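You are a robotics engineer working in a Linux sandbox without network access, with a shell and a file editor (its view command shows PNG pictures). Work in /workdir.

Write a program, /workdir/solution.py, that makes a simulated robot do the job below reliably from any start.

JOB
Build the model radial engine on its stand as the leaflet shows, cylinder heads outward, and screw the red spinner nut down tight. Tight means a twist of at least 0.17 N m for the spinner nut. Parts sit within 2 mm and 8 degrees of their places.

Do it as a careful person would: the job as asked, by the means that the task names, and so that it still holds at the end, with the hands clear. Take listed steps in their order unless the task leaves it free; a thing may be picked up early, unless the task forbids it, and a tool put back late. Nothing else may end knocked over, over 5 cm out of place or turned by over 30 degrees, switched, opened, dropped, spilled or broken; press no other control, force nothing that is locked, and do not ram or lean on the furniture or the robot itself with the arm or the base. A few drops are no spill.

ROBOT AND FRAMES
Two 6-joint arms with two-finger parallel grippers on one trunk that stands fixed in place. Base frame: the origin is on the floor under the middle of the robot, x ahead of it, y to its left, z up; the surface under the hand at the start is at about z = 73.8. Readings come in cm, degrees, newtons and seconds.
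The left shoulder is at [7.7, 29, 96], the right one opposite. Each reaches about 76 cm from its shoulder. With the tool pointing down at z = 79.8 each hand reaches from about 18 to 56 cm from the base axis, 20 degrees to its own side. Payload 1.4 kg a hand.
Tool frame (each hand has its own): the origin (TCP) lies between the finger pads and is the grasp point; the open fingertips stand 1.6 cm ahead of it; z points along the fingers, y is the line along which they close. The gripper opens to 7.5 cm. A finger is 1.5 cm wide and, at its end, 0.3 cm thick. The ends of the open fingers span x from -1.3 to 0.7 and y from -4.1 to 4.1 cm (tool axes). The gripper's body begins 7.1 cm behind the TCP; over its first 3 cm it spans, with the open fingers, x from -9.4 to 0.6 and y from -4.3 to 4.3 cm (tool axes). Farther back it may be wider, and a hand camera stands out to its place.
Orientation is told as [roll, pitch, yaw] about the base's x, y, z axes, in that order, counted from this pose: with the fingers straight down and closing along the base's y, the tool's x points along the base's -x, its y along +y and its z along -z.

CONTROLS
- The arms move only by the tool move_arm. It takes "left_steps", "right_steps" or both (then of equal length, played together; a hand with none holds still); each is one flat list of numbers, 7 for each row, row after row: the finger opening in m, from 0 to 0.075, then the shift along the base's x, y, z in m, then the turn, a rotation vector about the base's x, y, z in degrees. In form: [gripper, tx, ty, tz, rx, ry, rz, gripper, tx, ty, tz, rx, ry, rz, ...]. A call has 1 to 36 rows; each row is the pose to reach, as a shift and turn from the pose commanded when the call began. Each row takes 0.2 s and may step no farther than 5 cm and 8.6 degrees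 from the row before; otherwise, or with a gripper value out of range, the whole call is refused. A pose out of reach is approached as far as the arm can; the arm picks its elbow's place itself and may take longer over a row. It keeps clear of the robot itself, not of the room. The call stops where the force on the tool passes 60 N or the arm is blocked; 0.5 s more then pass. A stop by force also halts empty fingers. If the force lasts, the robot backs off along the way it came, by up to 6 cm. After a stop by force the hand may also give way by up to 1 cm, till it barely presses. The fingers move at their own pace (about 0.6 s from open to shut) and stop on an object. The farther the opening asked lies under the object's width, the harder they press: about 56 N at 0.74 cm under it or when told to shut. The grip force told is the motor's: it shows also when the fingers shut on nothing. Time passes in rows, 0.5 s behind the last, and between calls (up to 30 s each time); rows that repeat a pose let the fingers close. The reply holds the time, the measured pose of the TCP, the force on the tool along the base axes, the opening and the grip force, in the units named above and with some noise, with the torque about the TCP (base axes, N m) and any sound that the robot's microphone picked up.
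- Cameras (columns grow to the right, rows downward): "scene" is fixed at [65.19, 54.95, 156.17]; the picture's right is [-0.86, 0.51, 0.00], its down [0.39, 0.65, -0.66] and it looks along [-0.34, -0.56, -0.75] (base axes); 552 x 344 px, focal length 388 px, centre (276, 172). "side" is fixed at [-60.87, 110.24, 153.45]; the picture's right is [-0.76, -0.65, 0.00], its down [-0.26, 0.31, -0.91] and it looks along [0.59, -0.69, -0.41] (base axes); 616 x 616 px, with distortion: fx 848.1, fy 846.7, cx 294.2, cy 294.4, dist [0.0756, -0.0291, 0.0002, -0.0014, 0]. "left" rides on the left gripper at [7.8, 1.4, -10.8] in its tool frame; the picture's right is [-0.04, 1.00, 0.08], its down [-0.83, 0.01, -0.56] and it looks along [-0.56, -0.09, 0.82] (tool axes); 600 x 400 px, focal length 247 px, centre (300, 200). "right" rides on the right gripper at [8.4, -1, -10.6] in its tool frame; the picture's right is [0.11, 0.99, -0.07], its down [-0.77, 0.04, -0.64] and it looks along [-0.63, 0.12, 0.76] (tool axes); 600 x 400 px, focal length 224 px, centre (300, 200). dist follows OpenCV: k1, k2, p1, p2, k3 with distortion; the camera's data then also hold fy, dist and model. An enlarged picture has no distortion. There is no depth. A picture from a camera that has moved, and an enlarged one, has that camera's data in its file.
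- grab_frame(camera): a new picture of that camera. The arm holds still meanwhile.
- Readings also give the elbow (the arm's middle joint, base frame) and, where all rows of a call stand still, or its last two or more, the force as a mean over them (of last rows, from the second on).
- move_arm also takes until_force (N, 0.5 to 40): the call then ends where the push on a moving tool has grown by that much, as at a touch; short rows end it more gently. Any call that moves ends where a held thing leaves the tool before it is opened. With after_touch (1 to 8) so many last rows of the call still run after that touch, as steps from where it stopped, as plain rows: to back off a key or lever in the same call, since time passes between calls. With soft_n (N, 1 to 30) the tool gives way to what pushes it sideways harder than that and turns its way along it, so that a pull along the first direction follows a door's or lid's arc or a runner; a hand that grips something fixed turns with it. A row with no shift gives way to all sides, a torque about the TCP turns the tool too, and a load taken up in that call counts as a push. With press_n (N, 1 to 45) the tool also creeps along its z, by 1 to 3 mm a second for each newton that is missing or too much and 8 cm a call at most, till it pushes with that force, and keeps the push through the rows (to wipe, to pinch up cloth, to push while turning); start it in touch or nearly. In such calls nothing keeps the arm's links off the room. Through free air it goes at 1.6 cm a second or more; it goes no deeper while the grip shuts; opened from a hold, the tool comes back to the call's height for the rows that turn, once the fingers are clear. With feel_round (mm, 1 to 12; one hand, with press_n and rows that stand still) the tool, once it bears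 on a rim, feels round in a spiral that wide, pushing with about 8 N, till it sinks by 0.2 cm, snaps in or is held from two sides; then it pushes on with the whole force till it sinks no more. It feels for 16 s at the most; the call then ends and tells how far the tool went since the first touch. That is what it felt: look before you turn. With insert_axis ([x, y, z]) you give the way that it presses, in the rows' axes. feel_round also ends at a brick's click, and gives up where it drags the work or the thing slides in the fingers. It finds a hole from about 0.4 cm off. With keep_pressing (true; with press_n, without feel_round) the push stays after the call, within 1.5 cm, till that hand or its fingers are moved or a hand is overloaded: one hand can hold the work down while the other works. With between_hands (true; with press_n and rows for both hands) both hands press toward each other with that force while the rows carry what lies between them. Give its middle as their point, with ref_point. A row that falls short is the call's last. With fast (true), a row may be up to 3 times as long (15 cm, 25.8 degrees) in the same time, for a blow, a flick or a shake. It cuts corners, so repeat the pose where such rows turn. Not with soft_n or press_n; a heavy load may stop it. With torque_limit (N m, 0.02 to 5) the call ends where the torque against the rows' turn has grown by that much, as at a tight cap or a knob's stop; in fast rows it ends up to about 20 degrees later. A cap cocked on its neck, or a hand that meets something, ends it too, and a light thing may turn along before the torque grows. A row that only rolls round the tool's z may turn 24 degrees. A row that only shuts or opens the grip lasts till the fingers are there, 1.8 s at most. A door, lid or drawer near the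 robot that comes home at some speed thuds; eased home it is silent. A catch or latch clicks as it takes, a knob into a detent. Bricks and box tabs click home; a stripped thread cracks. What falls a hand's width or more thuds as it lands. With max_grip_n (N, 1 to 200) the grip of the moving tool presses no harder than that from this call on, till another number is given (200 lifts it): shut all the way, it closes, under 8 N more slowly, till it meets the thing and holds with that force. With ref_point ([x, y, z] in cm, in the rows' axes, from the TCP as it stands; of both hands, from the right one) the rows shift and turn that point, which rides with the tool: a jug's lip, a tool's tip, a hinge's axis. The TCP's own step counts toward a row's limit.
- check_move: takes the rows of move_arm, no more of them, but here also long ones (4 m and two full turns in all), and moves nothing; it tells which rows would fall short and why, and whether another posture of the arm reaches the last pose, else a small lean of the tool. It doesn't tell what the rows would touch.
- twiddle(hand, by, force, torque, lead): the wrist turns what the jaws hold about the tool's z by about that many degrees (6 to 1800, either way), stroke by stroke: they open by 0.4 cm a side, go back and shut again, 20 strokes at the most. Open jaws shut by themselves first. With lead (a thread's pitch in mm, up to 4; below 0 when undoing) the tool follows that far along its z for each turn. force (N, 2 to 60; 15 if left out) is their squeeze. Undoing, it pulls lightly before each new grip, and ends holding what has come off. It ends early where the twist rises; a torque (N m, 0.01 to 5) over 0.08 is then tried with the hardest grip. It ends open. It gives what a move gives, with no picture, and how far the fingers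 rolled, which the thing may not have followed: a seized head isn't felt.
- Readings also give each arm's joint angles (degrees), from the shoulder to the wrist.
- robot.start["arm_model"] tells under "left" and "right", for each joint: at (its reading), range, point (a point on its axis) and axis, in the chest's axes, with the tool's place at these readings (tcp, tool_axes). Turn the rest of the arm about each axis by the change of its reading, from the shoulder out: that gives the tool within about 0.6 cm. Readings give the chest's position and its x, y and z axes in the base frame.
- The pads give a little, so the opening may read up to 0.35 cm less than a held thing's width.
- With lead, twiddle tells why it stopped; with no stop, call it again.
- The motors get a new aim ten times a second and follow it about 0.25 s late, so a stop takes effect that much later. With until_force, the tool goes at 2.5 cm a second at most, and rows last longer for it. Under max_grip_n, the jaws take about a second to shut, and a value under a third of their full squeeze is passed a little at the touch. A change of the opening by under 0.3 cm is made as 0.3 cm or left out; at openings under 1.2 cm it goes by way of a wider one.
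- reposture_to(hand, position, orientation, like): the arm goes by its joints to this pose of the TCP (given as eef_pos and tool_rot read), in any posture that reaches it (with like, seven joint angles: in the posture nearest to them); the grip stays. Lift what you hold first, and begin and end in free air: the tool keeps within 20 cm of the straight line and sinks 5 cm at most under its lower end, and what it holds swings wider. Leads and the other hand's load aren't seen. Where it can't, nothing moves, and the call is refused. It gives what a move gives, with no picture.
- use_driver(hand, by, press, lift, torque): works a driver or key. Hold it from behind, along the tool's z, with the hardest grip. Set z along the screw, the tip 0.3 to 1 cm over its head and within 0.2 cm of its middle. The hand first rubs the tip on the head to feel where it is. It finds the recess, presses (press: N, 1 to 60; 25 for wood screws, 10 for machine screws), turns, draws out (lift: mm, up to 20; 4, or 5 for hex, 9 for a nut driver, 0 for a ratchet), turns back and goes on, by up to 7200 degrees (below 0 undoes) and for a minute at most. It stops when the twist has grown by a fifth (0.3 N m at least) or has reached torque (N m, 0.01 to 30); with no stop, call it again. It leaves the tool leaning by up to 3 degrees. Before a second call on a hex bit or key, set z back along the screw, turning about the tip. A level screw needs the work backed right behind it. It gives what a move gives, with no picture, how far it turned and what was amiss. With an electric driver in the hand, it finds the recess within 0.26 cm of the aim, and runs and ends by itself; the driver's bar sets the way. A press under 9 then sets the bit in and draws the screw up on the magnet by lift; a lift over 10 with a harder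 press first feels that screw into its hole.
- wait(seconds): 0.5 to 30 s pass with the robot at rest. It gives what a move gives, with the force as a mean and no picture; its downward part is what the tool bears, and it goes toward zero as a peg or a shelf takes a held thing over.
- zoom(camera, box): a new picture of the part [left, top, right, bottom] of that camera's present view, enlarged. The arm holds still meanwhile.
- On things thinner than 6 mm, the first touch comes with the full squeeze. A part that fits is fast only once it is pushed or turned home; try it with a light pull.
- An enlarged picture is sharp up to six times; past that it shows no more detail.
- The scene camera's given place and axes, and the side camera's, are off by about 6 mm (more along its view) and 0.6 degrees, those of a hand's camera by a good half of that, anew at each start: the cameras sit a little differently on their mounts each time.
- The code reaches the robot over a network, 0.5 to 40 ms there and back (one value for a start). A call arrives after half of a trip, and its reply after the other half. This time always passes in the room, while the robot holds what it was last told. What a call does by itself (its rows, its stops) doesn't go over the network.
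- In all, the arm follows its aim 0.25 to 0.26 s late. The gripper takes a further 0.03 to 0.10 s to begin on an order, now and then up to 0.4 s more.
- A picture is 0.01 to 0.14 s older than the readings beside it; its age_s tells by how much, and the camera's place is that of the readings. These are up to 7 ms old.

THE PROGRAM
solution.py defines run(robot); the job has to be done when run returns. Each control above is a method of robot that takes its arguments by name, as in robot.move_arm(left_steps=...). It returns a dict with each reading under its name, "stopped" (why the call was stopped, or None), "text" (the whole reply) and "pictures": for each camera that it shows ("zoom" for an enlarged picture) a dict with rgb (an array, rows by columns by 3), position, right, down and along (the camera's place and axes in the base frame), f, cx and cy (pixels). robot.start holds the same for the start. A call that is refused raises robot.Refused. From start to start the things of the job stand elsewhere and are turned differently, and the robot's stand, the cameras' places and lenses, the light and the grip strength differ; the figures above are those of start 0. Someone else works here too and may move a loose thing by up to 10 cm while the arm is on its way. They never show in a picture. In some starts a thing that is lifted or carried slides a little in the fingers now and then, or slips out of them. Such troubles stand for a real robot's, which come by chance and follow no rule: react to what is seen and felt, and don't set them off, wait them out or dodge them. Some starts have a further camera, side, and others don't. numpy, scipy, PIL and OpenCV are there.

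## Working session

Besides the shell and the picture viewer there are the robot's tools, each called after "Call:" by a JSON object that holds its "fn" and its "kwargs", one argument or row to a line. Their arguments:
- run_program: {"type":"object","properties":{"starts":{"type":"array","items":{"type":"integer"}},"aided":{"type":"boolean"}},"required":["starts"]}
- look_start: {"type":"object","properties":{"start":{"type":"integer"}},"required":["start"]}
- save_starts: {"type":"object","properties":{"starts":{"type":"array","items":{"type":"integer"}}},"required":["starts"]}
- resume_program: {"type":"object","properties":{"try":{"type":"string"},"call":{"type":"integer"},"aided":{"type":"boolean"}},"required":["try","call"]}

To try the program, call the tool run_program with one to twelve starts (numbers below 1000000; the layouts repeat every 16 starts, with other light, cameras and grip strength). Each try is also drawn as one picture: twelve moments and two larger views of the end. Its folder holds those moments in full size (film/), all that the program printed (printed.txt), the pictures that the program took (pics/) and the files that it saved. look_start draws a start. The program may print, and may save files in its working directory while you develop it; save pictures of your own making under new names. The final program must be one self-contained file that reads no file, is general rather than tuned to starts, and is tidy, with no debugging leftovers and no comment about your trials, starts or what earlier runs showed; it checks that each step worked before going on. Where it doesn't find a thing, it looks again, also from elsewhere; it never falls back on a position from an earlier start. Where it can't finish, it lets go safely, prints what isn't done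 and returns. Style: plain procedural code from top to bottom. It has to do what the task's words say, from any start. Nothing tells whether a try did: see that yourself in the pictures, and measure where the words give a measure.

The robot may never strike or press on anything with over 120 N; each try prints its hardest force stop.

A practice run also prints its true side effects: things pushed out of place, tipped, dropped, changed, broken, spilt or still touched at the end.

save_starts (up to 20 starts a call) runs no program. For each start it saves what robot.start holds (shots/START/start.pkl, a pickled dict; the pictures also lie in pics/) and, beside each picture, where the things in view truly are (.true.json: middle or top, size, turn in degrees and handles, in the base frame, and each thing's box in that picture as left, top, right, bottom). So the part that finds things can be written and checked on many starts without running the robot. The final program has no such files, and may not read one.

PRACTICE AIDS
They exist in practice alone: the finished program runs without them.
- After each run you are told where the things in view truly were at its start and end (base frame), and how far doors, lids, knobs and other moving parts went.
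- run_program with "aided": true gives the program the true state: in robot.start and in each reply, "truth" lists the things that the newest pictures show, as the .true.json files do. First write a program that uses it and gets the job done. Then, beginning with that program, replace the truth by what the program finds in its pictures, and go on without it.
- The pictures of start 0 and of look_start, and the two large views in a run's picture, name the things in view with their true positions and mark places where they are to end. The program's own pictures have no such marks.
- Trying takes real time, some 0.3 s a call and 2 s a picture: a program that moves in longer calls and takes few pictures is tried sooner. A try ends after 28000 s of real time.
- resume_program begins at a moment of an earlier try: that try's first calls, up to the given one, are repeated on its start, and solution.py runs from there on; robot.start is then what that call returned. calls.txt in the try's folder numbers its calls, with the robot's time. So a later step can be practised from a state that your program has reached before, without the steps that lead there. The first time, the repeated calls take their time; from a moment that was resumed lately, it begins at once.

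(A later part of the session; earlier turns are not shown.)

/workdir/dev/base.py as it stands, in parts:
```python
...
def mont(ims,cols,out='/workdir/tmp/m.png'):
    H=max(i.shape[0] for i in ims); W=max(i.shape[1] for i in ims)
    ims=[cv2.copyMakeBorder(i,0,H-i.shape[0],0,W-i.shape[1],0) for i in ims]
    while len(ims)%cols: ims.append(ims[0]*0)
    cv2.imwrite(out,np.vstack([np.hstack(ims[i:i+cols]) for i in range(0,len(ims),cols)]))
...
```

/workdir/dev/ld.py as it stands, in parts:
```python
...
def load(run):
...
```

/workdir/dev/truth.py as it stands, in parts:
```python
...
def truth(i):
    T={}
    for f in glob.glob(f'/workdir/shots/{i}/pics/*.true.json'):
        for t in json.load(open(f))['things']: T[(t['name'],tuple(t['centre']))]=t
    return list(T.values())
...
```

```bash
cd /workdir && cat src/f_motion.py src/g_looking.py src/h_finding.py
```

```text
# ---------------------------------------------------------------- moving the arms

OPEN = 7.5
DRAG = np.array([0.38, 0.7, 0.4, 0.5, 0.55, 0.38])
BACKLASH = np.array([0.12, 0.04, 0, 0, 0.1, 0.04])
LEVERS = np.array([[0, 1, 0, 0, 0, 0], [0, 0.8, 1, 0, 0, 0], [0, 0.3, 0.35, 1, 0, 0], [0, 0, 0, 0, 1, 0]])
FINGER_SKIN = np.vstack([skin(Record(solids=[one]), spacing) for one, spacing in zip(FINGER.solids, (0.7, 0.35, 1.2))])


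def new_arm(hand, start):
    """What is known of an arm: its camera's mount, its joints' errors, and the lag that friction gives them."""
    mount = inverse(read_pose(start, hand)) @ as_view(start["pictures"][hand]).pose
    camera = joined(box(-1.4, 1.4, -1.4, 1.4, -2.8, 0.2, mount), rod(carry(mount, (0, 0, -1.3)), (-4.4, 0, -13), 0.7))
    return Record(hand=hand, mount=mount, lens=as_view(start["pictures"][hand]), errors=np.zeros(12), held=None,
                  aim=None, opening=OPEN, sag=np.zeros(6), drag=DRAG.copy(), way=np.zeros(6),
                  skin=np.vstack([skin(PALM, 1.4), skin(camera, 1.0)]))


def read_pose(reply, hand):
    pose = shift(reply[hand + "_eef_pos"])
    pose[:3, :3] = Rotation.from_euler("xyz", reply[hand + "_tool_rot"], degrees=True).as_matrix()
    return pose @ POINT_DOWN


def misreading(errors, q):
    """How far the joints truly are from their readings: a fixed offset each, and a bend under the arm's weight."""
    slopes = np.concatenate([np.cumsum(q[..., 1:4], -1), q[..., 4:5]], -1) - (0, FOREARM_BEND, 0, 90)
    return errors[:6] + errors[6:12] * (np.sin(np.radians(slopes)) @ LEVERS)


def take_in(w, reply):
    w.reply = reply
    for hand, arm in w.arms.items():
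        arm.readings = joints_for(hand, read_pose(reply, hand))[0] - BACKLASH * arm.way
        arm.q = arm.readings + misreading(arm.errors, arm.readings)
        arm.tool = tool_at(hand, arm.q)
        arm.gap = reply[hand + "_finger_gap"]


def play(w, arm, commands, **options):
    """Sends rows of joint angles. After a call that ended early, the pose that the arm aims at is no longer known."""
    poses = tool_at(arm.hand, commands - misreading(arm.errors, np.array(commands)))
    aim = read_pose(w.reply, arm.hand) if arm.aim is None else arm.aim
    rows = []
    for start, end in zip([aim, *poses], poses):
        step = offset(start, end)
        count = int(max(length(step[:3]) / 4.8, length(step[3:]) / 7.5)) + 1
        rows += [nudged(start, step * (k + 1) / count) for k in range(count)]
    while rows:
        steps = np.array([offset(aim, row) for row in rows[:36]])
        steps = steps[np.cumsum(length(steps[:, 3:]) > 85) == 0]
        flat = np.c_[np.full(len(steps), arm.opening / 100), steps[:, :3] / 100, steps[:, 3:]].ravel().tolist()
        take_in(w, w.robot.move_arm(**{arm.hand + "_steps": flat}, **options))
        if w.reply["stopped"] or any("out of reach" in key for key in w.reply):
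            note("STOPPED", w.reply["stopped"], [(k, v) for k, v in w.reply.items() if "reach" in k])  #dev
            arm.aim = None
            return False
        aim, rows = rows[len(steps) - 1], rows[len(steps):]
    if arm.aim is not None:
        arm.aim = aim
    return True


def renew_aim(w, arm):
    """In free air: tells the arm an absolute pose, so that the pose it aims at is known again."""
    reply = w.reply
    take_in(w, w.robot.reposture_to(hand=arm.hand, position=reply[arm.hand + "_eef_pos"],
                                    orientation=reply[arm.hand + "_tool_rot"], like=reply[arm.hand + "_joint angles"]))
    arm.aim = read_pose(reply, arm.hand)


def leading(arm, path, pace):
    """Rows along a path of joint angles, eased at both ends, with each joint told a little ahead of its friction."""
    path = np.vstack([arm.q, path])
    poses = tool_at(arm.hand, path)
    steps = np.array([offset(start, end) for start, end in zip(poses, poses[1:])])
    done = np.r_[0, np.cumsum(np.maximum(length(steps[:, :3]) / pace, length(steps[:, 3:]) / min(6, 4 * pace)) + 1e-9)]
    time = np.linspace(0, 1, int(1.2 * done[-1]) + 3)[1:]
    time = (time + time ** 2 * (3 - 2 * time)) / 2 * done[-1]
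    rows, anchor = [], arm.q
    for row in np.transpose([np.interp(time, done, joint) for joint in path.T]):
        moving = abs(row - anchor) > 0.04
        arm.way, anchor = np.where(moving, np.sign(row - anchor), arm.way), np.where(moving, row, anchor)
        rows.append(row + arm.sag + arm.way * arm.drag)
    return rows + rows[-1:]


def follow(w, arm, path, pace=3.0):
    """Moves through free air along a path of joint angles, and learns the joints' lag from where they come to rest."""
    if not play(w, arm, leading(arm, path, pace)):
        return False
    miss = np.clip(path[-1] - arm.q, -0.8, 0.8)
    arm.sag = np.clip(arm.sag + 0.35 * miss, -1.5, 1.5)
    arm.drag = np.clip(arm.drag + 0.08 * arm.way * miss, 0.4 * DRAG, 2.5 * DRAG)
    return True


def straight(arm, start, end):
    """Joint angles along the straight line between two tool poses, and the least room that they leave."""
    step = offset(start, end)
    count = int(max(length(step[:3]), length(step[3:]) / 4)) + 1
    path, room = joints_for(arm.hand, np.array([nudged(start, step * (k + 1) / count) for k in range(count)]))
    return path, room.min()


def slide(w, arm, pose, pace=1.0):
    return follow(w, arm, straight(arm, arm.tool, pose)[0], pace)


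def set_fingers(w, arm, opening, **options):
    arm.opening = float(np.clip(opening, 0, OPEN))
    take_in(w, w.robot.move_arm(**{arm.hand + "_steps": [arm.opening / 100, 0, 0, 0, 0, 0, 0] * 3}, **options))


def clearance(arm, q, opening, bodies, load=np.zeros((0, 3))):
    """How far hand, wrist and load keep from the bodies at these joint angles, beyond a margin that grows upward."""
    finger = FINGER_SKIN + (0, opening / 2, 0)
    hand = np.vstack([finger, finger * (1, -1, 1), arm.skin])
    margins = np.r_[np.interp(length(hand - (0, 0, 1.6)), (4, 9, 14), (0.1, 0.15, 0.7)), np.zeros(len(load)),
                    np.ones(len(WRIST_MOTORS))]
    _, _, wrist, _, tool = links(arm.hand, np.atleast_2d(q))
    points = np.hstack([local @ pose[:, :3, :3].transpose(0, 2, 1) + pose[:, None, :3, 3]
                        for pose, local in ((tool, np.vstack([hand, load])), (wrist, WRIST_MOTORS))])
    return (distances(points.reshape(-1, 3), bodies, 3.0).reshape(len(tool), -1) - margins).min(1)


def travel(w, arm, pose):
    """Goes to a pose by the lowest way that keeps clear of everything known."""
    ends = np.array([arm.tool, pose])
    inward = unit((SHOULDER[arm.hand] - ends[:, :3, 3]) * (1, 1, 0))
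    load = carry(arm.held.in_hand, arm.held.kind.skin) if arm.held else np.zeros((0, 3))
    bodies, best, best_path = obstacles(w), -np.inf, None
    for rise, back in sorted(product((0, 3, 6, 10, 15, 21), (0, 3, 9, 16, -5)), key=lambda way: way[0] + abs(way[1])):
        vias = ends.copy()
        vias[:, :3, 3] += back * inward * (back * (ends[:, 0, 3] - 33) > 0)[:, None]
        vias[:, 2, 3] = np.maximum(ends[:, 2, 3] + min(rise, 2), ends[:, 2, 3].min() + rise)
        (up, room), (down, other_room) = straight(arm, ends[0], vias[0]), straight(arm, vias[1], ends[1])
        if (rise or back) and min(room, other_room) < 1:
            continue
        far = joints_for(arm.hand, vias[1])[0]
        over = np.linspace(up[-1], far, int(abs(far - up[-1]) @ (0.5, 0.3, 0.3, 0.15, 0.15, 0.1)) + 2)
        path = np.vstack([arm.q, up, over, down])
        free = clearance(arm, path, arm.gap, bodies, load)
        away = length(tool_at(arm.hand, path)[:, None, :3, 3] - ends[:, :3, 3])
        spare = (free - np.minimum(1.5, (free[[0, -1]] - 0.3 + 0.15 * away).min(1))).min()
        if spare > best:
            best, best_path = spare, path[1:]
        if spare >= 0:
            break
    if best < 0: note("tight travel", best)  #dev
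    return best > -1.0 and follow(w, arm, best_path, 2.5 if arm.held else 3.8)


def park(w, arm):
    pose = shift(27, 47 * SIDE[arm.hand], 102) @ spin(2, 20 * SIDE[arm.hand]) @ POINT_DOWN
    return length(arm.tool[:3, 3] - pose[:3, 3]) < 5 or travel(w, arm, pose)


# ---------------------------------------------------------------- taking pictures, and measuring the robot by the stand

def zoomed(w, arm, left, top, width):
    height = width * arm.lens.rgb.shape[0] / arm.lens.rgb.shape[1]
    part = [float(edge) for edge in (left, top, left + width, top + height)]
    view = as_view(w.robot.zoom(camera=arm.hand, box=part)["pictures"]["zoom"])
    view.pose, view.hand, view.readings = arm.tool @ arm.mount, arm.hand, arm.readings
    view.own = gripper_bodies(arm.tool, arm.gap)
    return view


def close_up(w, arm, point, radius):
    """A picture by the hand's camera of what lies within a radius of a point."""
    arm.lens.pose = arm.tool @ arm.mount
    full = np.array(arm.lens.rgb.shape[1::-1])
    depth = max(1, carry(inverse(arm.lens.pose), point)[2])
    size = full * np.clip(2 * radius * arm.lens.f / depth / full[1], 1 / 6, 1)
    left, top = np.clip(project(arm.lens, np.asarray(point)) - size / 2, 0, full - size)
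    return zoomed(w, arm, left, top, size[0])


def stitched(images):
    """Images joined from top to bottom, with their exposures levelled at the seams."""
    gains = np.cumprod([1] + [(one[-2:].mean() + 1) / (two[:2].mean() + 1) for one, two in zip(images, images[1:])])
    return np.vstack([cv2.convertScaleAbs(image, alpha=gain / gains.max()) for image, gain in zip(images, gains)])


def panorama(w, arm):
    """The two thirds of the camera's view that the gripper leaves mostly free, at three times the detail."""
    height, width = np.divide(arm.lens.rgb.shape[:2], 3)
    tiles = [[zoomed(w, arm, column * width, row * height, width) for column in range(3)] for row in range(2)]
    columns = [stitched([tile.rgb for tile in column]).swapaxes(0, 1) for column in zip(*tiles)]
    tiles[0][0].rgb = np.ascontiguousarray(stitched(columns).swapaxes(0, 1))
    return tiles[0][0]


def scene_view(w):
    return as_view(w.robot.grab_frame(camera="scene")["pictures"]["scene"])


def aim_camera(w, arm, point, distance, bearing, tilt):
    """Brings the hand's camera to see a point from about that distance and bearing, with the tool tilted so."""
    line = arm.mount[:3, :3] @ unit((0, -0.3, 1))
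    changes = product((0, -5, 5, -10, 10, 20), range(-60, 61, 15), range(-16, 41, 8))
    for farther, turn, more in sorted(changes, key=lambda change: length(np.divide(change, (6, 20, 10)))):
        pose = spin(2, bearing + turn) @ spin(1, -tilt - more) @ POINT_DOWN
        pose[:3, 3] = point - pose[:3, :3] @ (arm.mount[:3, 3] + (distance + farther) * line)
        q, room = joints_for(arm.hand, pose)
        if room > 4 and clearance(arm, q, arm.gap, obstacles(w))[0] > 1.8:
            return travel(w, arm, pose)
    return False


def spot_stand(w, views):
    """The stand's rough place, from the view that shows it best."""
    found = []
    for view, x, y in product(views, (32, 46, 60), range(-35, 36, 14)):
        if in_frame(view, project(view, np.array([x, y, 78]))):
            back = (view.pose[:3, 3] - (x, y, 75)) * 0.04
            found.append(search(view, w.stand_shape, [shift((x, y, 75) + k * back) for k in range(-2, 3)], 9,
                                cell=0.35)[0])
    score, pose = max(found, key=lambda one: one[0])
    note("stand spotted", score, pose[:3, 3])  #dev
    return pose if score > 0.2 else None


def measure_stand(w, view, turned=True):
    """Fits the stand in a view whose own pose is only roughly known; its turn is searched for where it's unknown."""
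    back = (view.pose[:3, 3] - w.stand[:3, 3]) * 0.03
    poses = [shift(k * back) @ w.stand for k in range(-4, 5)]
    result = fit([view], w.stand_shape, search(view, w.stand_shape, poses, 9, cell=0.25)[0][1], stiffness(3, 4),
                 slack=0.4)
    if not turned:
        turns = search(view, w.stand_shape, result.pose @ spin(2, np.arange(0, 40, 1.5)), 0.1, cell=0.1)
        result = max([fit([view], w.stand_shape, pose, stiffness(3, 4), slack=0.1) for _, pose in turns[:4]],
                     key=lambda one: one.support)
    return result


def measure_mount(arm, views):
    """Corrects the camera's place on the gripper by where it sees the fingers."""
    views = [Record(**{**vars(view), "pose": arm.mount, "own": []}) for view in views]
    pair = [FINGER.edges * np.r_[np.tile((1, side, 1), 4), 1] + np.eye(13)[1] * side * arm.gap / 2 for side in (1, -1)]
    shape = joined(*[Record(edges=edges, solids=[solid(edges[abs(edges[:, 2] - z) < half, :3])
                                                 for z, half in ((-2.9, 1.85), (0.3, 1.35))]) for edges in pair])
    depths = [shift(unit(arm.mount[:3, 3]) * k) for k in np.arange(-1.2, 1.3, 0.2)]
    starts = [pose for view in views[:2] for _, pose in search(view, shape, depths, 1.0)[:2]]
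    result = max([fit(views, shape, pose, stiffness(0.3, 0.35), slack=0.12, expected=np.eye(4)) for pose in starts],
                 key=lambda one: one.support)
    note("mount", arm.hand, offset(np.eye(4), result.pose), result.support)  #dev
    arm.mount = inverse(result.pose) @ arm.mount


def calibrate(w, views):
    """Finds the joints' errors, the stand's pose and the kit's size that explain all sightings of the stand."""
    sightings = []
    for view in views:
        result = measure_stand(w, view)
        note("sighting", view.hand, result.support, result.seen, offset(w.stand, result.pose))  #dev
        if result.support > 0.6 and result.seen > 200:
            seen = inverse(view.pose) @ result.pose
            from_tool = w.arms[view.hand].mount @ seen
            rates = np.array([offset(*tool_at(view.hand, [view.readings, view.readings + play_]) @ from_tool)
                              for play_ in 0.12 * np.eye(6)])
            doubt = rates.T @ rates + 4 * inverse(result.weights) + np.diag([0.04] * 3 + [0.1] * 3) ** 2
            sightings.append((view, seen, inverse(np.linalg.cholesky(doubt))))
    if min(sum(view.hand == hand for view, _, _ in sightings) for hand in SIDE) < 3:
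        return False
    spreads = np.r_[5, 5, 2, 0.01, 0.01, 10, 0.06, np.tile([1, 1, 1, 2, 2, 2] + [0.5] * 6 + [0.2] * 3, 2)]
    values = least_squares(calibration_misses, 0 * spreads, loss="soft_l1", max_nfev=12, args=(w, sightings, spreads))
    note("calibration", values.x * spreads, "rms", np.sqrt(np.mean(values.fun ** 2)))  #dev
    values = values.x * spreads
    w.stand = nudged(w.stand, values[:6])
    resize_kit(w, w.scale * (1 + values[6]))
    for arm, own in zip(w.arms.values(), values[7:].reshape(2, -1)):
        arm.errors, arm.mount = own[:12], nudged(np.eye(4), np.r_[0, 0, 0, own[12:]]) @ arm.mount
    take_in(w, w.reply)
    for view in views:
        tool = tool_at(view.hand, view.readings + misreading(w.arms[view.hand].errors, view.readings))
        view.pose, view.own = tool @ w.arms[view.hand].mount, gripper_bodies(tool, OPEN)
    return True


def calibration_misses(unknowns, w, sightings, spreads):
    values = unknowns * spreads
    stand, misses = nudged(w.stand, values[:6]), [unknowns]
    for hand, own in zip(w.arms, values[7:].reshape(2, -1)):
        readings, seen, weights = map(np.array, zip(*[(view.readings, *rest) for view, *rest in sightings
                                                      if view.hand == hand]))
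        seen[:, :3, 3] *= 1 + values[6]
        mount = nudged(np.eye(4), np.r_[0, 0, 0, own[12:]]) @ w.arms[hand].mount
        steps = offset(stand, tool_at(hand, readings + misreading(own, readings)) @ mount @ seen)
        misses.append((weights @ steps[:, :, None]).ravel())
    return np.concatenate(misses)


# ---------------------------------------------------------------- finding the board, the leaflet and the parts

BOARD_THICKNESS, PLAN_CELL = 0.85, 0.25
TRUNK = joined(box(-10, 14, -43, 43, 81, 89.5), rod((0, 0, 89), (0, 0, 160), 5))


def plan_view(w, views, height, bodies):
    """The table seen from above, as the views agree on it, with the board's colour made (100, 100, 100)."""
    x, y = np.mgrid[-34:34:PLAN_CELL, -58:58:PLAN_CELL]
    points = carry(w.board, np.dstack([x, y, np.full(x.shape, height)]))
    coarse, layers = points[1::4, 1::4], []
    for view in views:
        pixels = project(view, points)
        covered = hidden(coarse.reshape(-1, 3), view.pose[:3, 3], view.own + bodies).reshape(coarse.shape[:2])
        shown = in_frame(view, pixels) & ~np.kron(ndimage.binary_dilation(covered), np.ones((4, 4), bool))
        layer = sample(cv2.blur(view.rgb, (3, 3)), pixels).astype(np.float32)
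        board = shown & (np.hypot((x + 3) / 12, y / 32) < 1)
        if board.sum() > 500:
            layers.append(np.where(shown[..., None], layer * 100 / (np.median(layer[board], 0) + 1), np.inf))
    layers = np.sort(layers, 0)
    count = np.isfinite(layers).sum(0)
    image = np.take_along_axis(layers, np.array([(count - 1) // 2, count // 2]), 0).mean(0)
    return Record(x=x, y=y, points=points, shown=count[..., 0] > 0, image=np.where(count > 0, image, 100))


def find_board(w, views):
    """The board's pose and edges: the rectangle round the stand along which the brightness drops most."""
    w.board = shift(w.stand[:3, 3])
    plan = plan_view(w, views, 0, [(w.stand_shape, w.stand)])
    light = np.where(plan.shown, np.minimum(plan.image.mean(2), 100), np.nan).astype(np.float32)
    x, y = np.arange(-26, 22, 0.2), np.arange(-50, 50, 0.2)
    grid, found = np.dstack([*np.meshgrid(x, y, indexing="ij"), np.zeros((len(x), len(y)))]), []
    for turn in np.arange(-35, 35, 0.4):
        pose = shift(w.stand[:3, 3]) @ spin(2, turn)
        image = sample(light, (carry(pose, grid) - plan.points[0, 0])[..., 1::-1] / PLAN_CELL)
        total, edges = 0, []
        for places, strip in ((x, image[:, abs(y) < 35]), (y, image[abs(x + 3) < 13].T)):
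            rise = np.nan_to_num(np.clip(strip[2:] - strip[:-2], -30, 30)).mean(1)
            for side in (-1, 1):
                drop = -side * rise * (side * places[1:-1] > 0.4 * places.max())
                total, edges = total + drop.max() * strip.shape[1], edges + [places[1 + drop.argmax()]]
        found.append((total, pose, edges))
    _, w.board, w.edges = max(found, key=lambda one: one[0])


def levelled(view, shape, pose, height):
    """The pose slid along the line of sight to a given height."""
    line = carry(pose, shape.hull.middle) - view.pose[:3, 3]
    return shift(line * (height - pose[2, 3]) / line[2]) @ pose


def find_leaflet(w, views):
    """The leaflet, which leans back behind the board, as a body."""
    found = []
    for size, view in product((0.95, 1.0, 1.05), views):
        shape = scaled(joined(box(0, 0.2, -21.3, 21.3, 0.4, 30.7, spin(1, 30))), size)
        poses = [w.board @ shift(back, 0, -BOARD_THICKNESS) @ spin(2, turn)
                 for back, turn in product((13, 18, 23), range(-15, 16, 5))]
        score, pose = search(view, shape, poses, 14, cell=0.5)[0]
        found.append((score, shape, levelled(view, shape, pose, poses[0][2, 3])))
    fits = [(fit(views, shape, pose, stiffness((3, 3, 0.3), (0.5, 0.5, 5)), slack=1.0), shape)
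            for _, shape, pose in sorted(found, key=lambda one: -one[0])[:4]]
    note("leaflet", [(round(r.support, 2).item(), r.pose[:3, 3], round(heading(r.pose))) for r, _ in fits])  #dev
    result, shape = max(fits, key=lambda one: one[0].support)
    return (shape, result.pose) if result.support > 0.3 else None


def floor_at(w, point):
    x, y, _ = carry(inverse(w.board), point)
    return w.stand[2, 3] - BOARD_THICKNESS * (not (w.edges[0] < x < w.edges[1] and w.edges[2] < y < w.edges[3]))


def standing_out(w, plan):
    """How much each place in a plan view differs from the bare board or table."""
    tones = np.sqrt(plan.image + 4).astype(np.float32)
    within = (plan.y[0] > w.edges[2]) & (plan.y[0] < w.edges[3])
    tones[:, within] -= np.median(tones[:, within], 1, keepdims=True)
    tones[:, ~within] -= np.median(tones[plan.x[:, 0] > w.edges[0]][:, ~within], 0)
    tones -= (cv2.medianBlur(np.clip(tones * 20 + 128, 0, 255).astype(np.uint8), 61) - 128.0) / 20
    contrast = length(tones - 0.5 * tones.mean(2, keepdims=True))
    return np.minimum(contrast, 2.5) * plan.shown * (plan.x > w.edges[0] - 7) * (plan.x < w.edges[1] + 10)
```

```bash
cd /workdir && cat dev/base.py dev/hooks.py dev/build.py tmp/p1.py tmp/t8.py tmp/t7.py; ls runs data
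```

```text
import glob,sys,os
sys.path.insert(0,'/workdir/dev')
for _f in sorted(glob.glob('/workdir/src/[a-y]_*.py')): exec(compile(open(_f).read(),_f,'exec'))
from ld import load
from truth import truth
import json,pickle,time
np.set_printoptions(precision=3,suppress=True,linewidth=170)
def getview(f):
    if isinstance(f,tuple): f=glob.glob(f'/workdir/runs/{f[0]:03d}_*/pics/{f[1]:03d}_*.png')[0]
    d=json.load(open(f[:-3]+'json')); d['rgb']=cv2.imread(f)[:,:,::-1]
    v=as_view(d); v.name=os.path.basename(f)[:-4]; return v
def draw(view,bodies,others=(),k=1,crop=None):
    im=(255*(view.rgb[:,:,::-1]/255.)**.75).astype('uint8'); im=cv2.resize(im,None,fx=k,fy=k,interpolation=cv2.INTER_CUBIC)
    allp=[]
    for i,(shape,pose) in enumerate(bodies):
        _,P,D,W=outline(view,shape,pose,list(others)+[b for j,b in enumerate(bodies) if j!=i],4/k)
        px=((project(view,P)+.5)*k-.5).round().astype(int); allp.append(px)
        im[px[:,1],px[:,0]]=[(0,255,0),(255,255,0),(255,0,255),(0,255,255)][i%4]
    if crop and len(allp[0]):
        lo,hi=allp[0].min(0),allp[0].max(0); c=(lo+hi)/2
        im=cv2.getRectSubPix(im,crop,(int(c[0])+.5,int(c[1])+.5))
    cv2.putText(im,getattr(view,'name',''),(3,12),0,0.4,(0,255,255),1)
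    return im
def mont(ims,cols,out='/workdir/tmp/m.png'):
    H=max(i.shape[0] for i in ims); W=max(i.shape[1] for i in ims)
    ims=[cv2.copyMakeBorder(i,0,H-i.shape[0],0,W-i.shape[1],0) for i in ims]
    while len(ims)%cols: ims.append(ims[0]*0)
    cv2.imwrite(out,np.vstack([np.hstack(ims[i:i+cols]) for i in range(0,len(ims),cols)]))
def fitparams(build,par,free,obs,spreads=(6,4,3,2,1.5,1,1,.8,.8),sig=.1):
    """obs: list of Record(views,pose,belief,expected,others)"""
    par=dict(par); par0=dict(par)
    for spread in spreads:
        sh=build(**par); D=[]
        for k in free:
            for e in (1e-5,-1e-5):
                E=build(**{**par,k:par[k]+e}).edges
                if len(E)==len(sh.edges): break
            D.append((E[:,:3]-sh.edges[:,:3])/e)
        D=np.array(D); nf=len(free); N=nf+6*len(obs); sets=[]
        for i,o in enumerate(obs):
            for v in o.views:
                idx,P,dirs,w=outline(v,sh,o.pose,o.others)
                if len(P)<5: continue
                px,nr=across(v,P,dirs); r=pixel_rates(v,P,px,nr)
                J=np.c_[np.einsum('kij,ij->ik',D[:,idx]@o.pose[:3,:3].T,r),r,np.radians(np.cross(P-o.pose[:3,3],r))]
                sets.append((np.r_[0:nf,nf+6*i:nf+6*i+6],J,w,*edge_peaks(v,px,nr,.7 if spread<2.5 else 1.5,3*spread+1)))
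        x=np.zeros(N)
        for it in range(8):
            A=np.zeros((N,N)); b=np.zeros(N); A[:nf,:nf]=np.eye(nf)/sig**2; b[:nf]=[(par0[k]-par[k])/sig**2 for k in free]
            for i,o in enumerate(obs):
                s=slice(nf+6*i,nf+6*i+6); A[s,s]+=o.belief; b[s]+=o.belief@offset(o.pose,o.expected)
            for ix,J,w,pl,st in sets:
                vo=st*np.exp(-.5*((pl-(J@x[ix])[:,None])/spread)**2); t=vo.sum(1)+1e-9; tr=w*t/(t+.3)/(4*spread**2)
                A[np.ix_(ix,ix)]+=J.T@(J*tr[:,None]); b[ix]+=J.T@(tr*(vo*pl).sum(1)/t)
            x=np.linalg.solve(A,b)
        for j,k in enumerate(free): par[k]+=x[j]
        for i,o in enumerate(obs): o.pose=nudged(o.pose,x[nf+6*i:nf+6*i+6])
    sd=np.sqrt(np.diag(np.linalg.inv(A)))
    print(','.join(f'{k}={par[k]:.3f}' for k in par)); print('sd',' '.join(f'{k}:{s:.3f}' for k,s in zip(free,sd) if s>.01))
    return par
def rd(r,h):
    T=shift(r[h+'_eef_pos']); T[:3,:3]=Rotation.from_euler('xyz',r[h+'_tool_rot'],degrees=True).as_matrix(); return T@POINT_DOWN
def rect(v,T,xr,yr,k,step=1):
    """rectify onto the xy plane of T"""
    X,Y=np.meshgrid(np.arange(xr[0],xr[1],1/k),np.arange(yr[0],yr[1],1/k))
    im=sample(np.ascontiguousarray(v.rgb[:,:,::-1]),project(v,carry(T,np.dstack([X,Y,0*X])))); im=(255*(im/255.)**.55).astype('uint8')
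    for x in np.arange(np.ceil(xr[0]),xr[1],step):
        for y in np.arange(np.ceil(yr[0]),yr[1],step): cv2.circle(im,(int((x-xr[0])*k),int((y-yr[0])*k)),2 if x==0 or y==0 else 1,(0,255,0) if x%5 and y%5 else (0,0,255),-1)
    cv2.putText(im,v.name,(3,12),0,0.4,(0,255,255),1)
    return im
def note(*a): print(*[round(float(x), 2) if isinstance(x, (float, np.floating)) else x for x in a])
def dump(*a): pass
def undump(run,name): return pickle.load(open(glob.glob(f'/workdir/runs/{run:03d}_*/{name}.pkl')[0],'rb'))
def survey(i):
    d=pickle.load(open(glob.glob(f'/workdir/runs/01[01]_start{i}/survey.pkl')[0],'rb'))
    for v in d['views']+[d['leaf']]:
        if v.rgb.shape[0]>400: v.rgb=np.ascontiguousarray(stitched([stitched(np.vsplit(c,2)).swapaxes(0,1) for c in np.hsplit(v.rgb,3)]).swapaxes(0,1))
    d['pan']=[v for v in d['views'] if v.rgb.shape[0]>400]; return d
SV=[0,3,4,5,9,10,11,14]


import pickle, time, os
np.set_printoptions(precision=2, suppress=True, linewidth=200)
DEV = Record(t0=time.time(), calls=0, pics=0, wait=0.0, log=None, reply={})
def note(*a):
    if DEV.log is None: DEV.log = open("log.txt", "w", buffering=1)
    print(f"[{time.time()-DEV.t0:4.0f}s c{DEV.calls} p{DEV.pics}]", *[round(float(x), 2) if isinstance(x, (float, np.floating)) else x for x in a], file=DEV.log)
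class Counted:
    def __init__(s, robot): s.r = robot; s.start = robot.start; s.Refused = robot.Refused
    def __getattr__(s, name):
        def f(**kw):
            t = time.time(); DEV.calls += 1
            r = getattr(s.r, name)(**kw); DEV.wait += time.time() - t; DEV.pics += len(r.get("pictures") or ())
            for k in r:
                if any(x in k for x in ("sound", "hear", "micro")): note("SOUND", k, r[k])
            return r
        return f
def dump(name, thing):
    class P(pickle.Pickler):
        def reducer_override(s, o):
            if isinstance(o, Counted): return (type(None), ())
            if isinstance(o, Record) and hasattr(o, "smoothed"): return (Record, (), {**o.__dict__, "smoothed": {}})
            return NotImplemented
    with open(name + ".pkl", "wb") as f: P(f).dump(thing)
cv2.setNumThreads(1)
#!/usr/bin/env python3
# usage: build.py [final | probe_file]
import glob,sys,re
arg=sys.argv[1] if len(sys.argv)>1 else ''
s=''.join(open(f).read() for f in sorted(glob.glob('/workdir/src/[a-z]_*.py')))
if arg=='final': s=''.join(l for l in s.splitlines(True) if not l.rstrip().endswith('#dev'))
else: s+=open('/workdir/dev/hooks.py').read()+(open(arg).read() if arg else '')
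compile(s,'solution.py','exec'); open('/workdir/solution.py','w').write(s); print(len(s.splitlines()),'lines')

def resize_kit(w,s): w.scale=s; w.stand_shape=scaled(stand_shape(),s)
BEAM=joined(box(-10,14,-43,43,80,89.5),rod((0,0,89),(0,0,160),5))
def obstacles(w):
    b=[(BEAM,np.eye(4)),(joined(box(20,90,-80,80,60,87)),np.eye(4))]
    if w.stand is not None: b.append((joined(box(0,30,-40,40,0,38)),shift(w.stand[:3,3]+(9,0,0))@spin(1,20)))
    return b
def run(robot):
    robot=Counted(robot)
    w=Record(robot=robot,arms={h:new_arm(h,robot.start) for h in SIDE},stand=None); resize_kit(w,1); take_in(w,robot.start)
    views=[]
    for arm in w.arms.values():
        s=SIDE[arm.hand]; q=arm.q
        renew_aim(w,arm); note('renew',arm.q-q,w.reply['t'])
        travel(w,arm,shift(32,24*s,110)@spin(2,-20*s)@spin(1,-20)@POINT_DOWN)
        views.append(panorama(w,arm))
    scene=scene_view(w)
    w.stand=spot_stand(w,views)
    r=max([measure_stand(w,v,False) for v in views],key=lambda r:r.support); w.stand=shift(r.pose[:3,3])@spin(2,heading(r.pose)); note(w.stand[:3,3],heading(w.stand),r.support)
    for arm in w.arms.values():
        s=SIDE[arm.hand]; park(w,w.arms[OTHER[arm.hand]])
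        for dy,D,az,t in((22,48,0,0),(8,48,-55,10),(0,32,-80,20),(0,30,-25,25),(0,34,25,25),(-8,46,15,5)):
            ok=aim_camera(w,arm,w.stand[:3,3]+((-3,s*dy,0) if dy else (0,0,3)),D,az*s,t); note('view',ok,arm.q,arm.sag)
            views.append(panorama(w,arm) if dy else close_up(w,arm,w.stand[:3,3]+(0,0,3),14))
    for arm in w.arms.values(): measure_mount(arm,[arm.lens]+[v for v in views if v.hand==arm.hand][:3])
    calibrate(w,views); note(w.stand[:3,3],heading(w.stand),w.scale*19.4)
    arm=w.arms['right']; P=w.stand[:3,3]+(25,0,14)
    aim_camera(w,arm,P,58,5,35); leaf=panorama(w,arm)
    park(w,arm); scene2=scene_view(w)
    dump('survey',dict(w=w,views=views,scene=[scene,scene2],leaf=leaf)); note('wait',DEV.wait)
    print(w.stand[:3,3],round(heading(w.stand),1),round(w.scale*19.4,2))
exec(open('/workdir/dev/base.py').read())
ims=[]; np.set_printoptions(precision=1)
for i in SV+[1]:
    d=pickle.load(open(f'data/s{i}.pkl','rb')); w=d['w']; pan=d['pan']; t=time.time()
    small=[Record(rgb=cv2.resize(v.rgb,None,fx=1/4,fy=1/4,interpolation=cv2.INTER_AREA),pose=v.pose,f=v.f/4,centre=(v.centre+.5)/4-.5,own=v.own) for v in pan]
    w.leaflet=find_leaflet(w,small); t1=time.time()
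    plan=plan_view(w,pan,.6,[(w.stand_shape,w.stand),w.leaflet]); s=standing_out(w,plan)
    ims.append(cv2.cvtColor(cv2.resize((s*100).astype('uint8')[::-1,::-1],None,fx=1.3,fy=1.3),cv2.COLOR_GRAY2BGR)); print(round(t1-t,1),round(time.time()-t1,1))
    pickle.dump(d,open(f'data/s{i}.pkl','wb'))
mont(ims,3)
exec(open('/workdir/dev/base.py').read())
os.makedirs('data',exist_ok=True)
for i in SV+[1]:
    d=survey(i) if i!=1 else pickle.load(open('runs/012_start1/survey.pkl','rb')); w=d['w']; prev={}
    for a in w.arms.values(): a.errors=np.zeros(12)
    for v in d['views']:
        way=np.sign(v.readings-prev.get(v.hand,v.readings)); prev[v.hand]=v.readings; v.readings=v.readings-BACKLASH*way
    note=lambda *a:None
    t=time.time(); resize_kit(w,w.scale); t1=time.time(); calibrate(w,d['views']); t2=time.time()
    pan=[v for v in d['views'] if v.rgb.shape[0]>400]
    plan=plan_view(w,pan,0,[(w.stand_shape,w.stand)]); t3=time.time(); w.board,w.edges=find_board(w,plan); t4=time.time()
    tr=[t for t in truth(i) if 'stand' in t['name']][0]
    print(i,w.stand[:3,3]+(0,0,3*w.scale)-tr['centre'],round(w.scale*19.4-tr['size'][0],2),round(heading(w.board),1),np.array(w.edges),np.diff([t,t1,t2,t3,t4]).round(1))
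    vs=[pan[k] for k in (1,3,4,7)]+d['scene'][-1:]
    F=sorted(find_leaflet(w,vs),key=lambda f:-f[0]); print('    ',[(round(float(f[0]),2),round(f[1].hull.radius.item()/26.2,2),(f[2][:3,3]-w.stand[:3,3]).round().tolist(),round(heading(f[2]))) for f in F[:4]],round(time.time()-t4,1))
    pickle.dump(dict(w=w,pan=pan,views=d['views'],scene=d['scene'][-1]),open(f'data/s{i}.pkl','wb'))
data:
s0.pkl
s1.pkl
s10.pkl
s11.pkl
s14.pkl
s3.pkl
s4.pkl
s5.pkl
s9.pkl

runs:
002_start0
003_start0
004_start2
005_start2
006_start2
007_start2
008_start2
010_start0
010_start5
011_start1
011_start10
011_start11
011_start13
011_start14
011_start15
011_start3
011_start4
011_start6
011_start9
012_start1
012_start3
013_start1
013_start7
014_start1
```

View /workdir/start0/pics/000_scene.png

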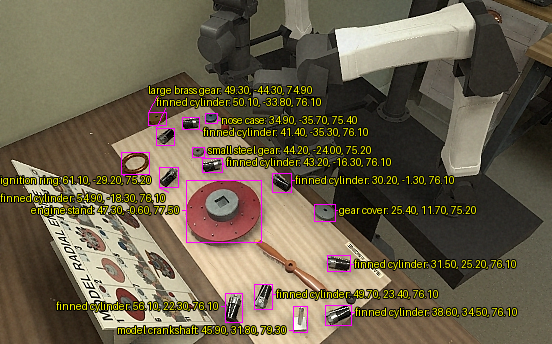

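```bash
cd /workdir && cat dev/truth.py dev/ld.py && python3 -c "
exec(open('/workdir/dev/base.py').read())
for t in truth(0): print(t)
d=pickle.load(open('data/s0.pkl','rb'))
ims=[cv2.resize((255*(v.rgb[:,:,::-1]/255.)**.75).astype('uint8'),None,fx=.5,fy=.5,interpolation=cv2.INTER_AREA) for v in d['pan']]
mont(ims,2)
"
```

```text
import json,glob,sys
def truth(i):
    T={}
    for f in glob.glob(f'/workdir/shots/{i}/pics/*.true.json'):
        for t in json.load(open(f))['things']: T[(t['name'],tuple(t['centre']))]=t
    return list(T.values())
if __name__=='__main__':
    for t in truth(sys.argv[1]): print(t['name'],t['centre'],t['yaw'],t['tilt'])
import pickle,json,cv2,numpy as np,glob,os
def load(run):
    d=glob.glob(f'/workdir/runs/{run:03d}_*')[0]
    L=pickle.load(open(d+'/log.pkl','rb')); out=[];n=0;tag=None;last=L[0][2]
    for l in L[1:]:
        if l[0]=='tag': tag=l[1]; continue
        n+=1
        if 'left_eef_pos' in l[2]: last=l[2]
        out.append(dict(n=n,name=l[0],kw=l[1],r=l[2],tag=tag,last=last,dir=d))
    files=sorted([f for f in glob.glob(d+'/pics/*.png') if '/000_' not in f],key=lambda f:int(os.path.basename(f).split('_')[0]))
    ps=[o for o in out if o['r'].get('pictures')]
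    if len(ps)!=len(files): print('count mismatch',len(ps),len(files))
    for o,f in zip(ps,files): o['file']=f
    return L[0][2],out
{'name': 'engine stand', 'centre': [47.3, -0.6, 77.5], 'size': [18.3, 18.3, 5.7], 'yaw': -83.0, 'tilt': 0, 'foot_top_z': [74.7, 80.3], 'box': [188, 162, 295, 248]}
{'name': 'model crankshaft', 'centre': [45.9, 31.8, 79.3], 'size': [2.6, 2.6, 9.2], 'yaw': -119.0, 'tilt': 0, 'foot_top_z': [74.7, 83.9], 'box': [431, 182, 472, 234]}
{'name': 'finned cylinder', 'centre': [41.4, -35.3, 76.1], 'size': [5.1, 2.6, 2.8], 'yaw': 159.0, 'tilt': 0, 'foot_top_z': [74.7, 77.5], 'box': [33, 169, 65, 198]}
{'name': 'finned cylinder', 'centre': [54.9, -18.3, 76.1], 'size': [5.1, 2.6, 2.8], 'yaw': -152.0, 'tilt': 0, 'foot_top_z': [74.7, 77.5], 'box': [152, 225, 170, 238]}
{'name': 'finned cylinder', 'centre': [43.2, -16.3, 76.1], 'size': [5.1, 2.6, 2.8], 'yaw': 165.0, 'tilt': 0, 'foot_top_z': [74.7, 77.5], 'box': [138, 175, 162, 205]}
{'name': 'finned cylinder', 'centre': [31.5, 25.2, 76.1], 'size': [5.1, 2.6, 2.8], 'yaw': -41.0, 'tilt': 0, 'foot_top_z': [74.7, 77.5], 'box': [398, 77, 444, 125]}
{'name': 'finned cylinder', 'centre': [30.2, -1.3, 76.1], 'size': [5.1, 2.6, 2.8], 'yaw': -71.0, 'tilt': 0, 'foot_top_z': [74.7, 77.5], 'box': [186, 90, 230, 122]}
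{'name': 'finned cylinder', 'centre': [49.7, 23.4, 76.1], 'size': [5.1, 2.6, 2.8], 'yaw': 39.0, 'tilt': 0, 'foot_top_z': [74.7, 77.5], 'box': [379, 201, 400, 222]}
{'name': 'finned cylinder', 'centre': [38.6, 34.5, 76.1], 'size': [5.1, 2.6, 2.8], 'yaw': -8.0, 'tilt': 0, 'foot_top_z': [74.7, 77.5], 'box': [466, 130, 503, 173]}
{'name': 'finned cylinder', 'centre': [50.1, -33.8, 76.1], 'size': [5.1, 2.6, 2.8], 'yaw': 26.0, 'tilt': 0, 'foot_top_z': [74.7, 77.5], 'box': [69, 206, 103, 234]}
{'name': 'finned cylinder', 'centre': [56.1, 22.3, 76.1], 'size': [5.1, 2.6, 2.8], 'yaw': -132.0, 'tilt': 0, 'foot_top_z': [74.7, 77.5]}
{'name': 'ignition ring', 'centre': [61.1, -29.2, 75.2], 'size': [7.5, 7.5, 1.0], 'yaw': 143.0, 'tilt': 0, 'foot_top_z': [74.7, 75.7], 'box': [119, 240, 146, 258]}
{'name': 'large brass gear', 'centre': [49.3, -44.3, 74.9], 'size': [5.3, 5.3, 1.2], 'yaw': 165.0, 'tilt': 12, 'foot_top_z': [73.6, 76.2], 'box': [29, 201, 61, 225]}
{'name': 'gear cover', 'centre': [25.4, 11.7, 75.2], 'size': [5.1, 5.1, 1.3], 'yaw': 156.0, 'tilt': 17, 'foot_top_z': [73.5, 76.8], 'box': [282, 27, 326, 78]}
{'name': 'small steel gear', 'centre': [44.2, -24.0, 75.2], 'size': [3.0, 3.0, 1.0], 'yaw': 95.0, 'tilt': 0, 'foot_top_z': [74.7, 75.7], 'box': [107, 183, 129, 200]}
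{'name': 'nose case', 'centre': [34.9, -35.7, 75.4], 'size': [3.8, 3.8, 1.3], 'yaw': 102.0, 'tilt': 0, 'foot_top_z': [74.7, 76.0], 'box': [11, 135, 42, 158]}
```

View /workdir/tmp/m.png

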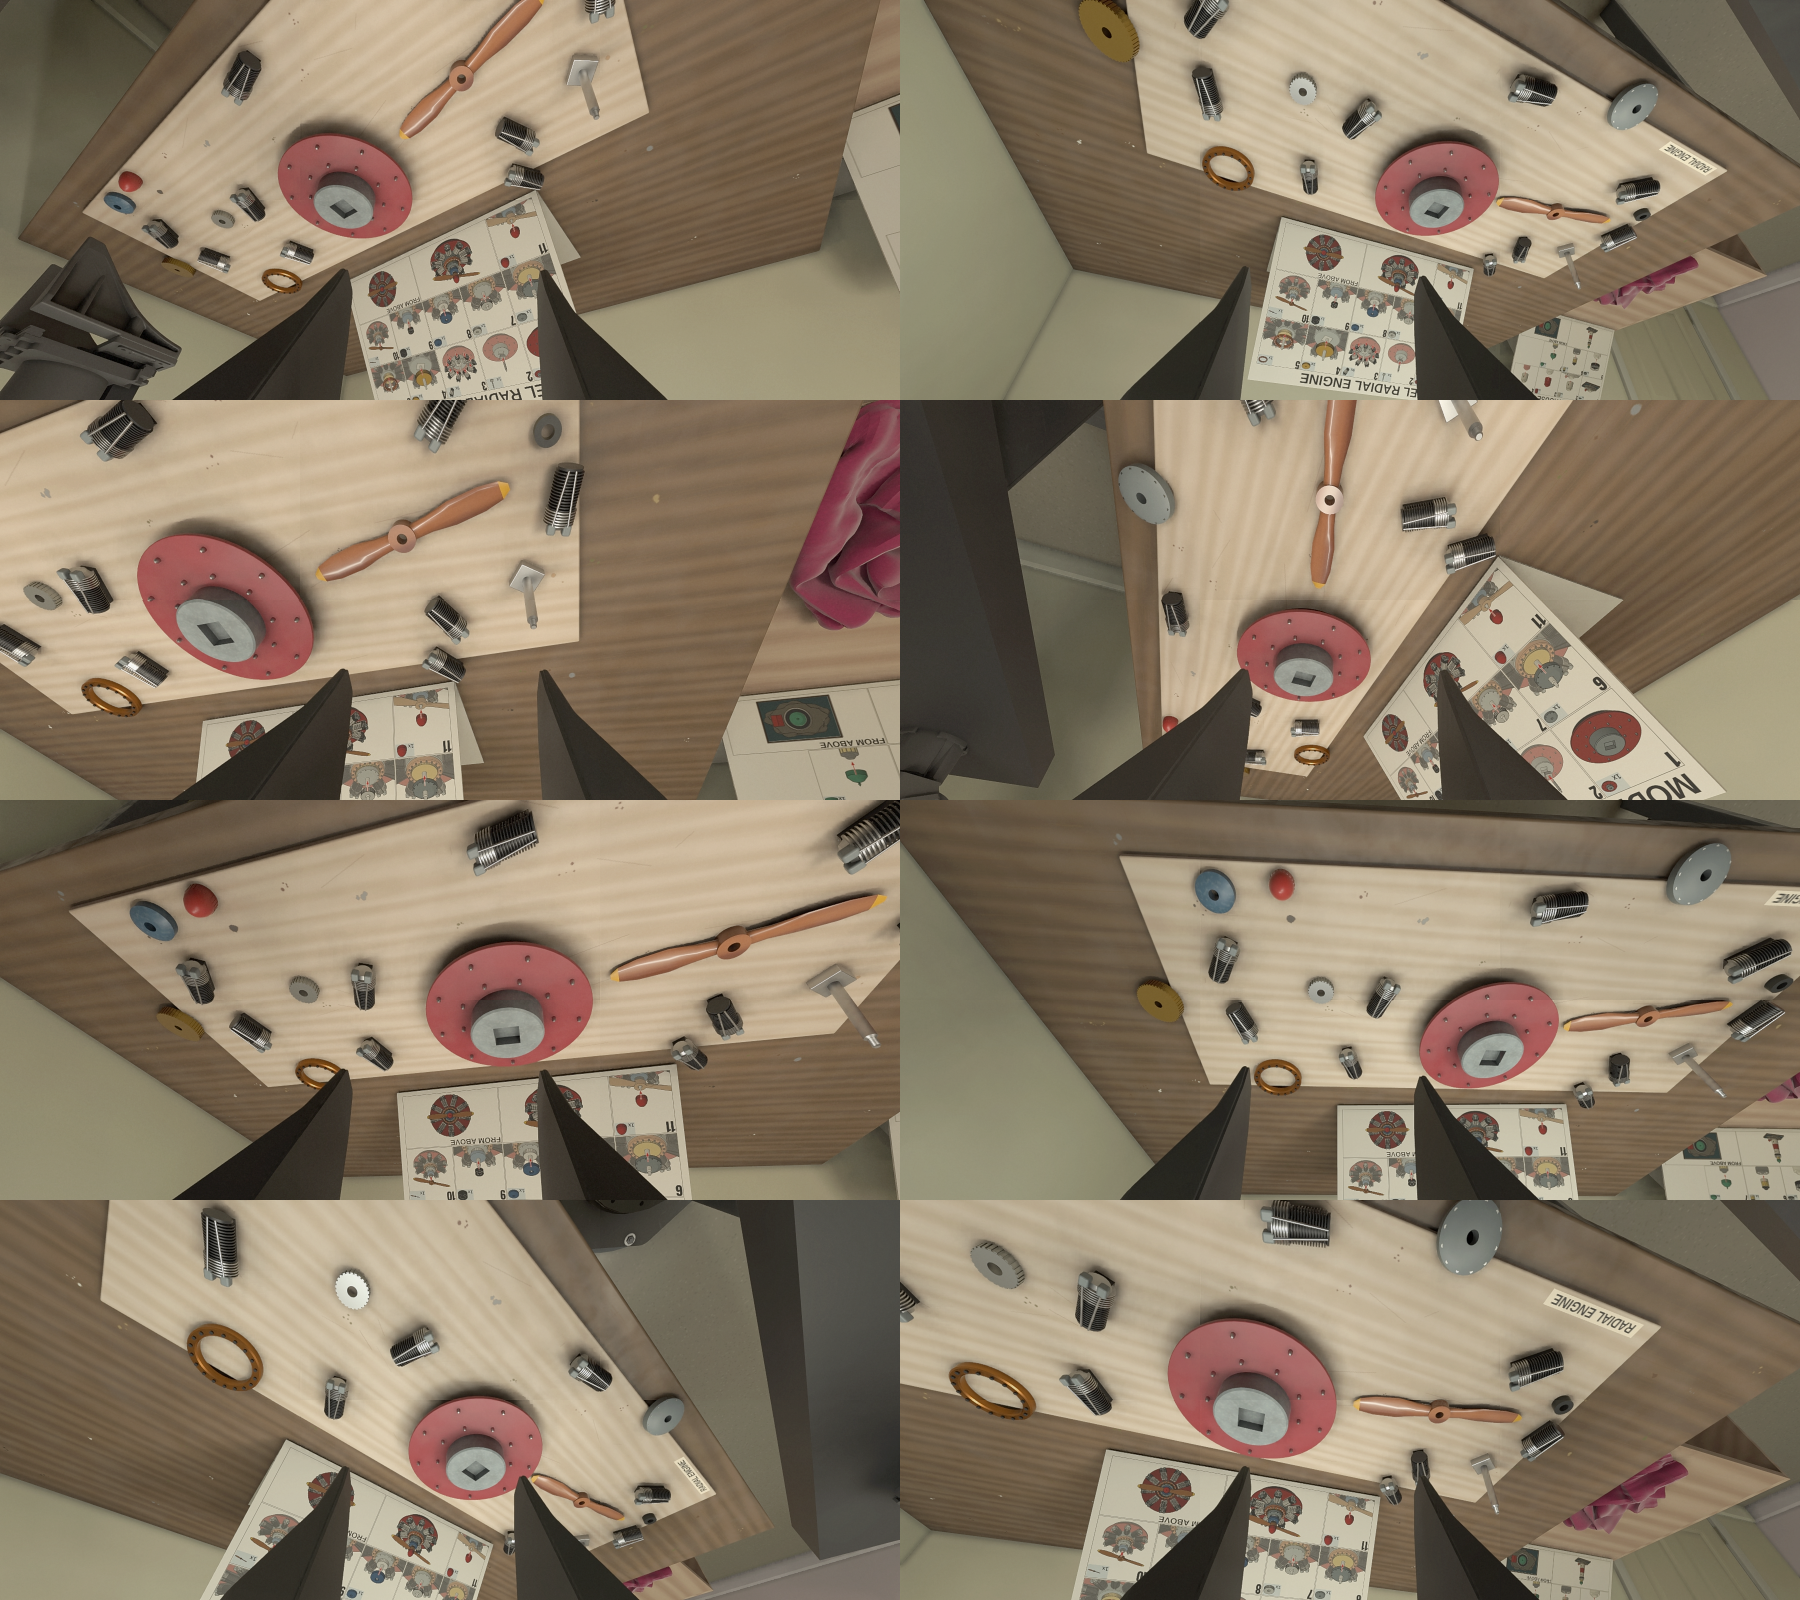

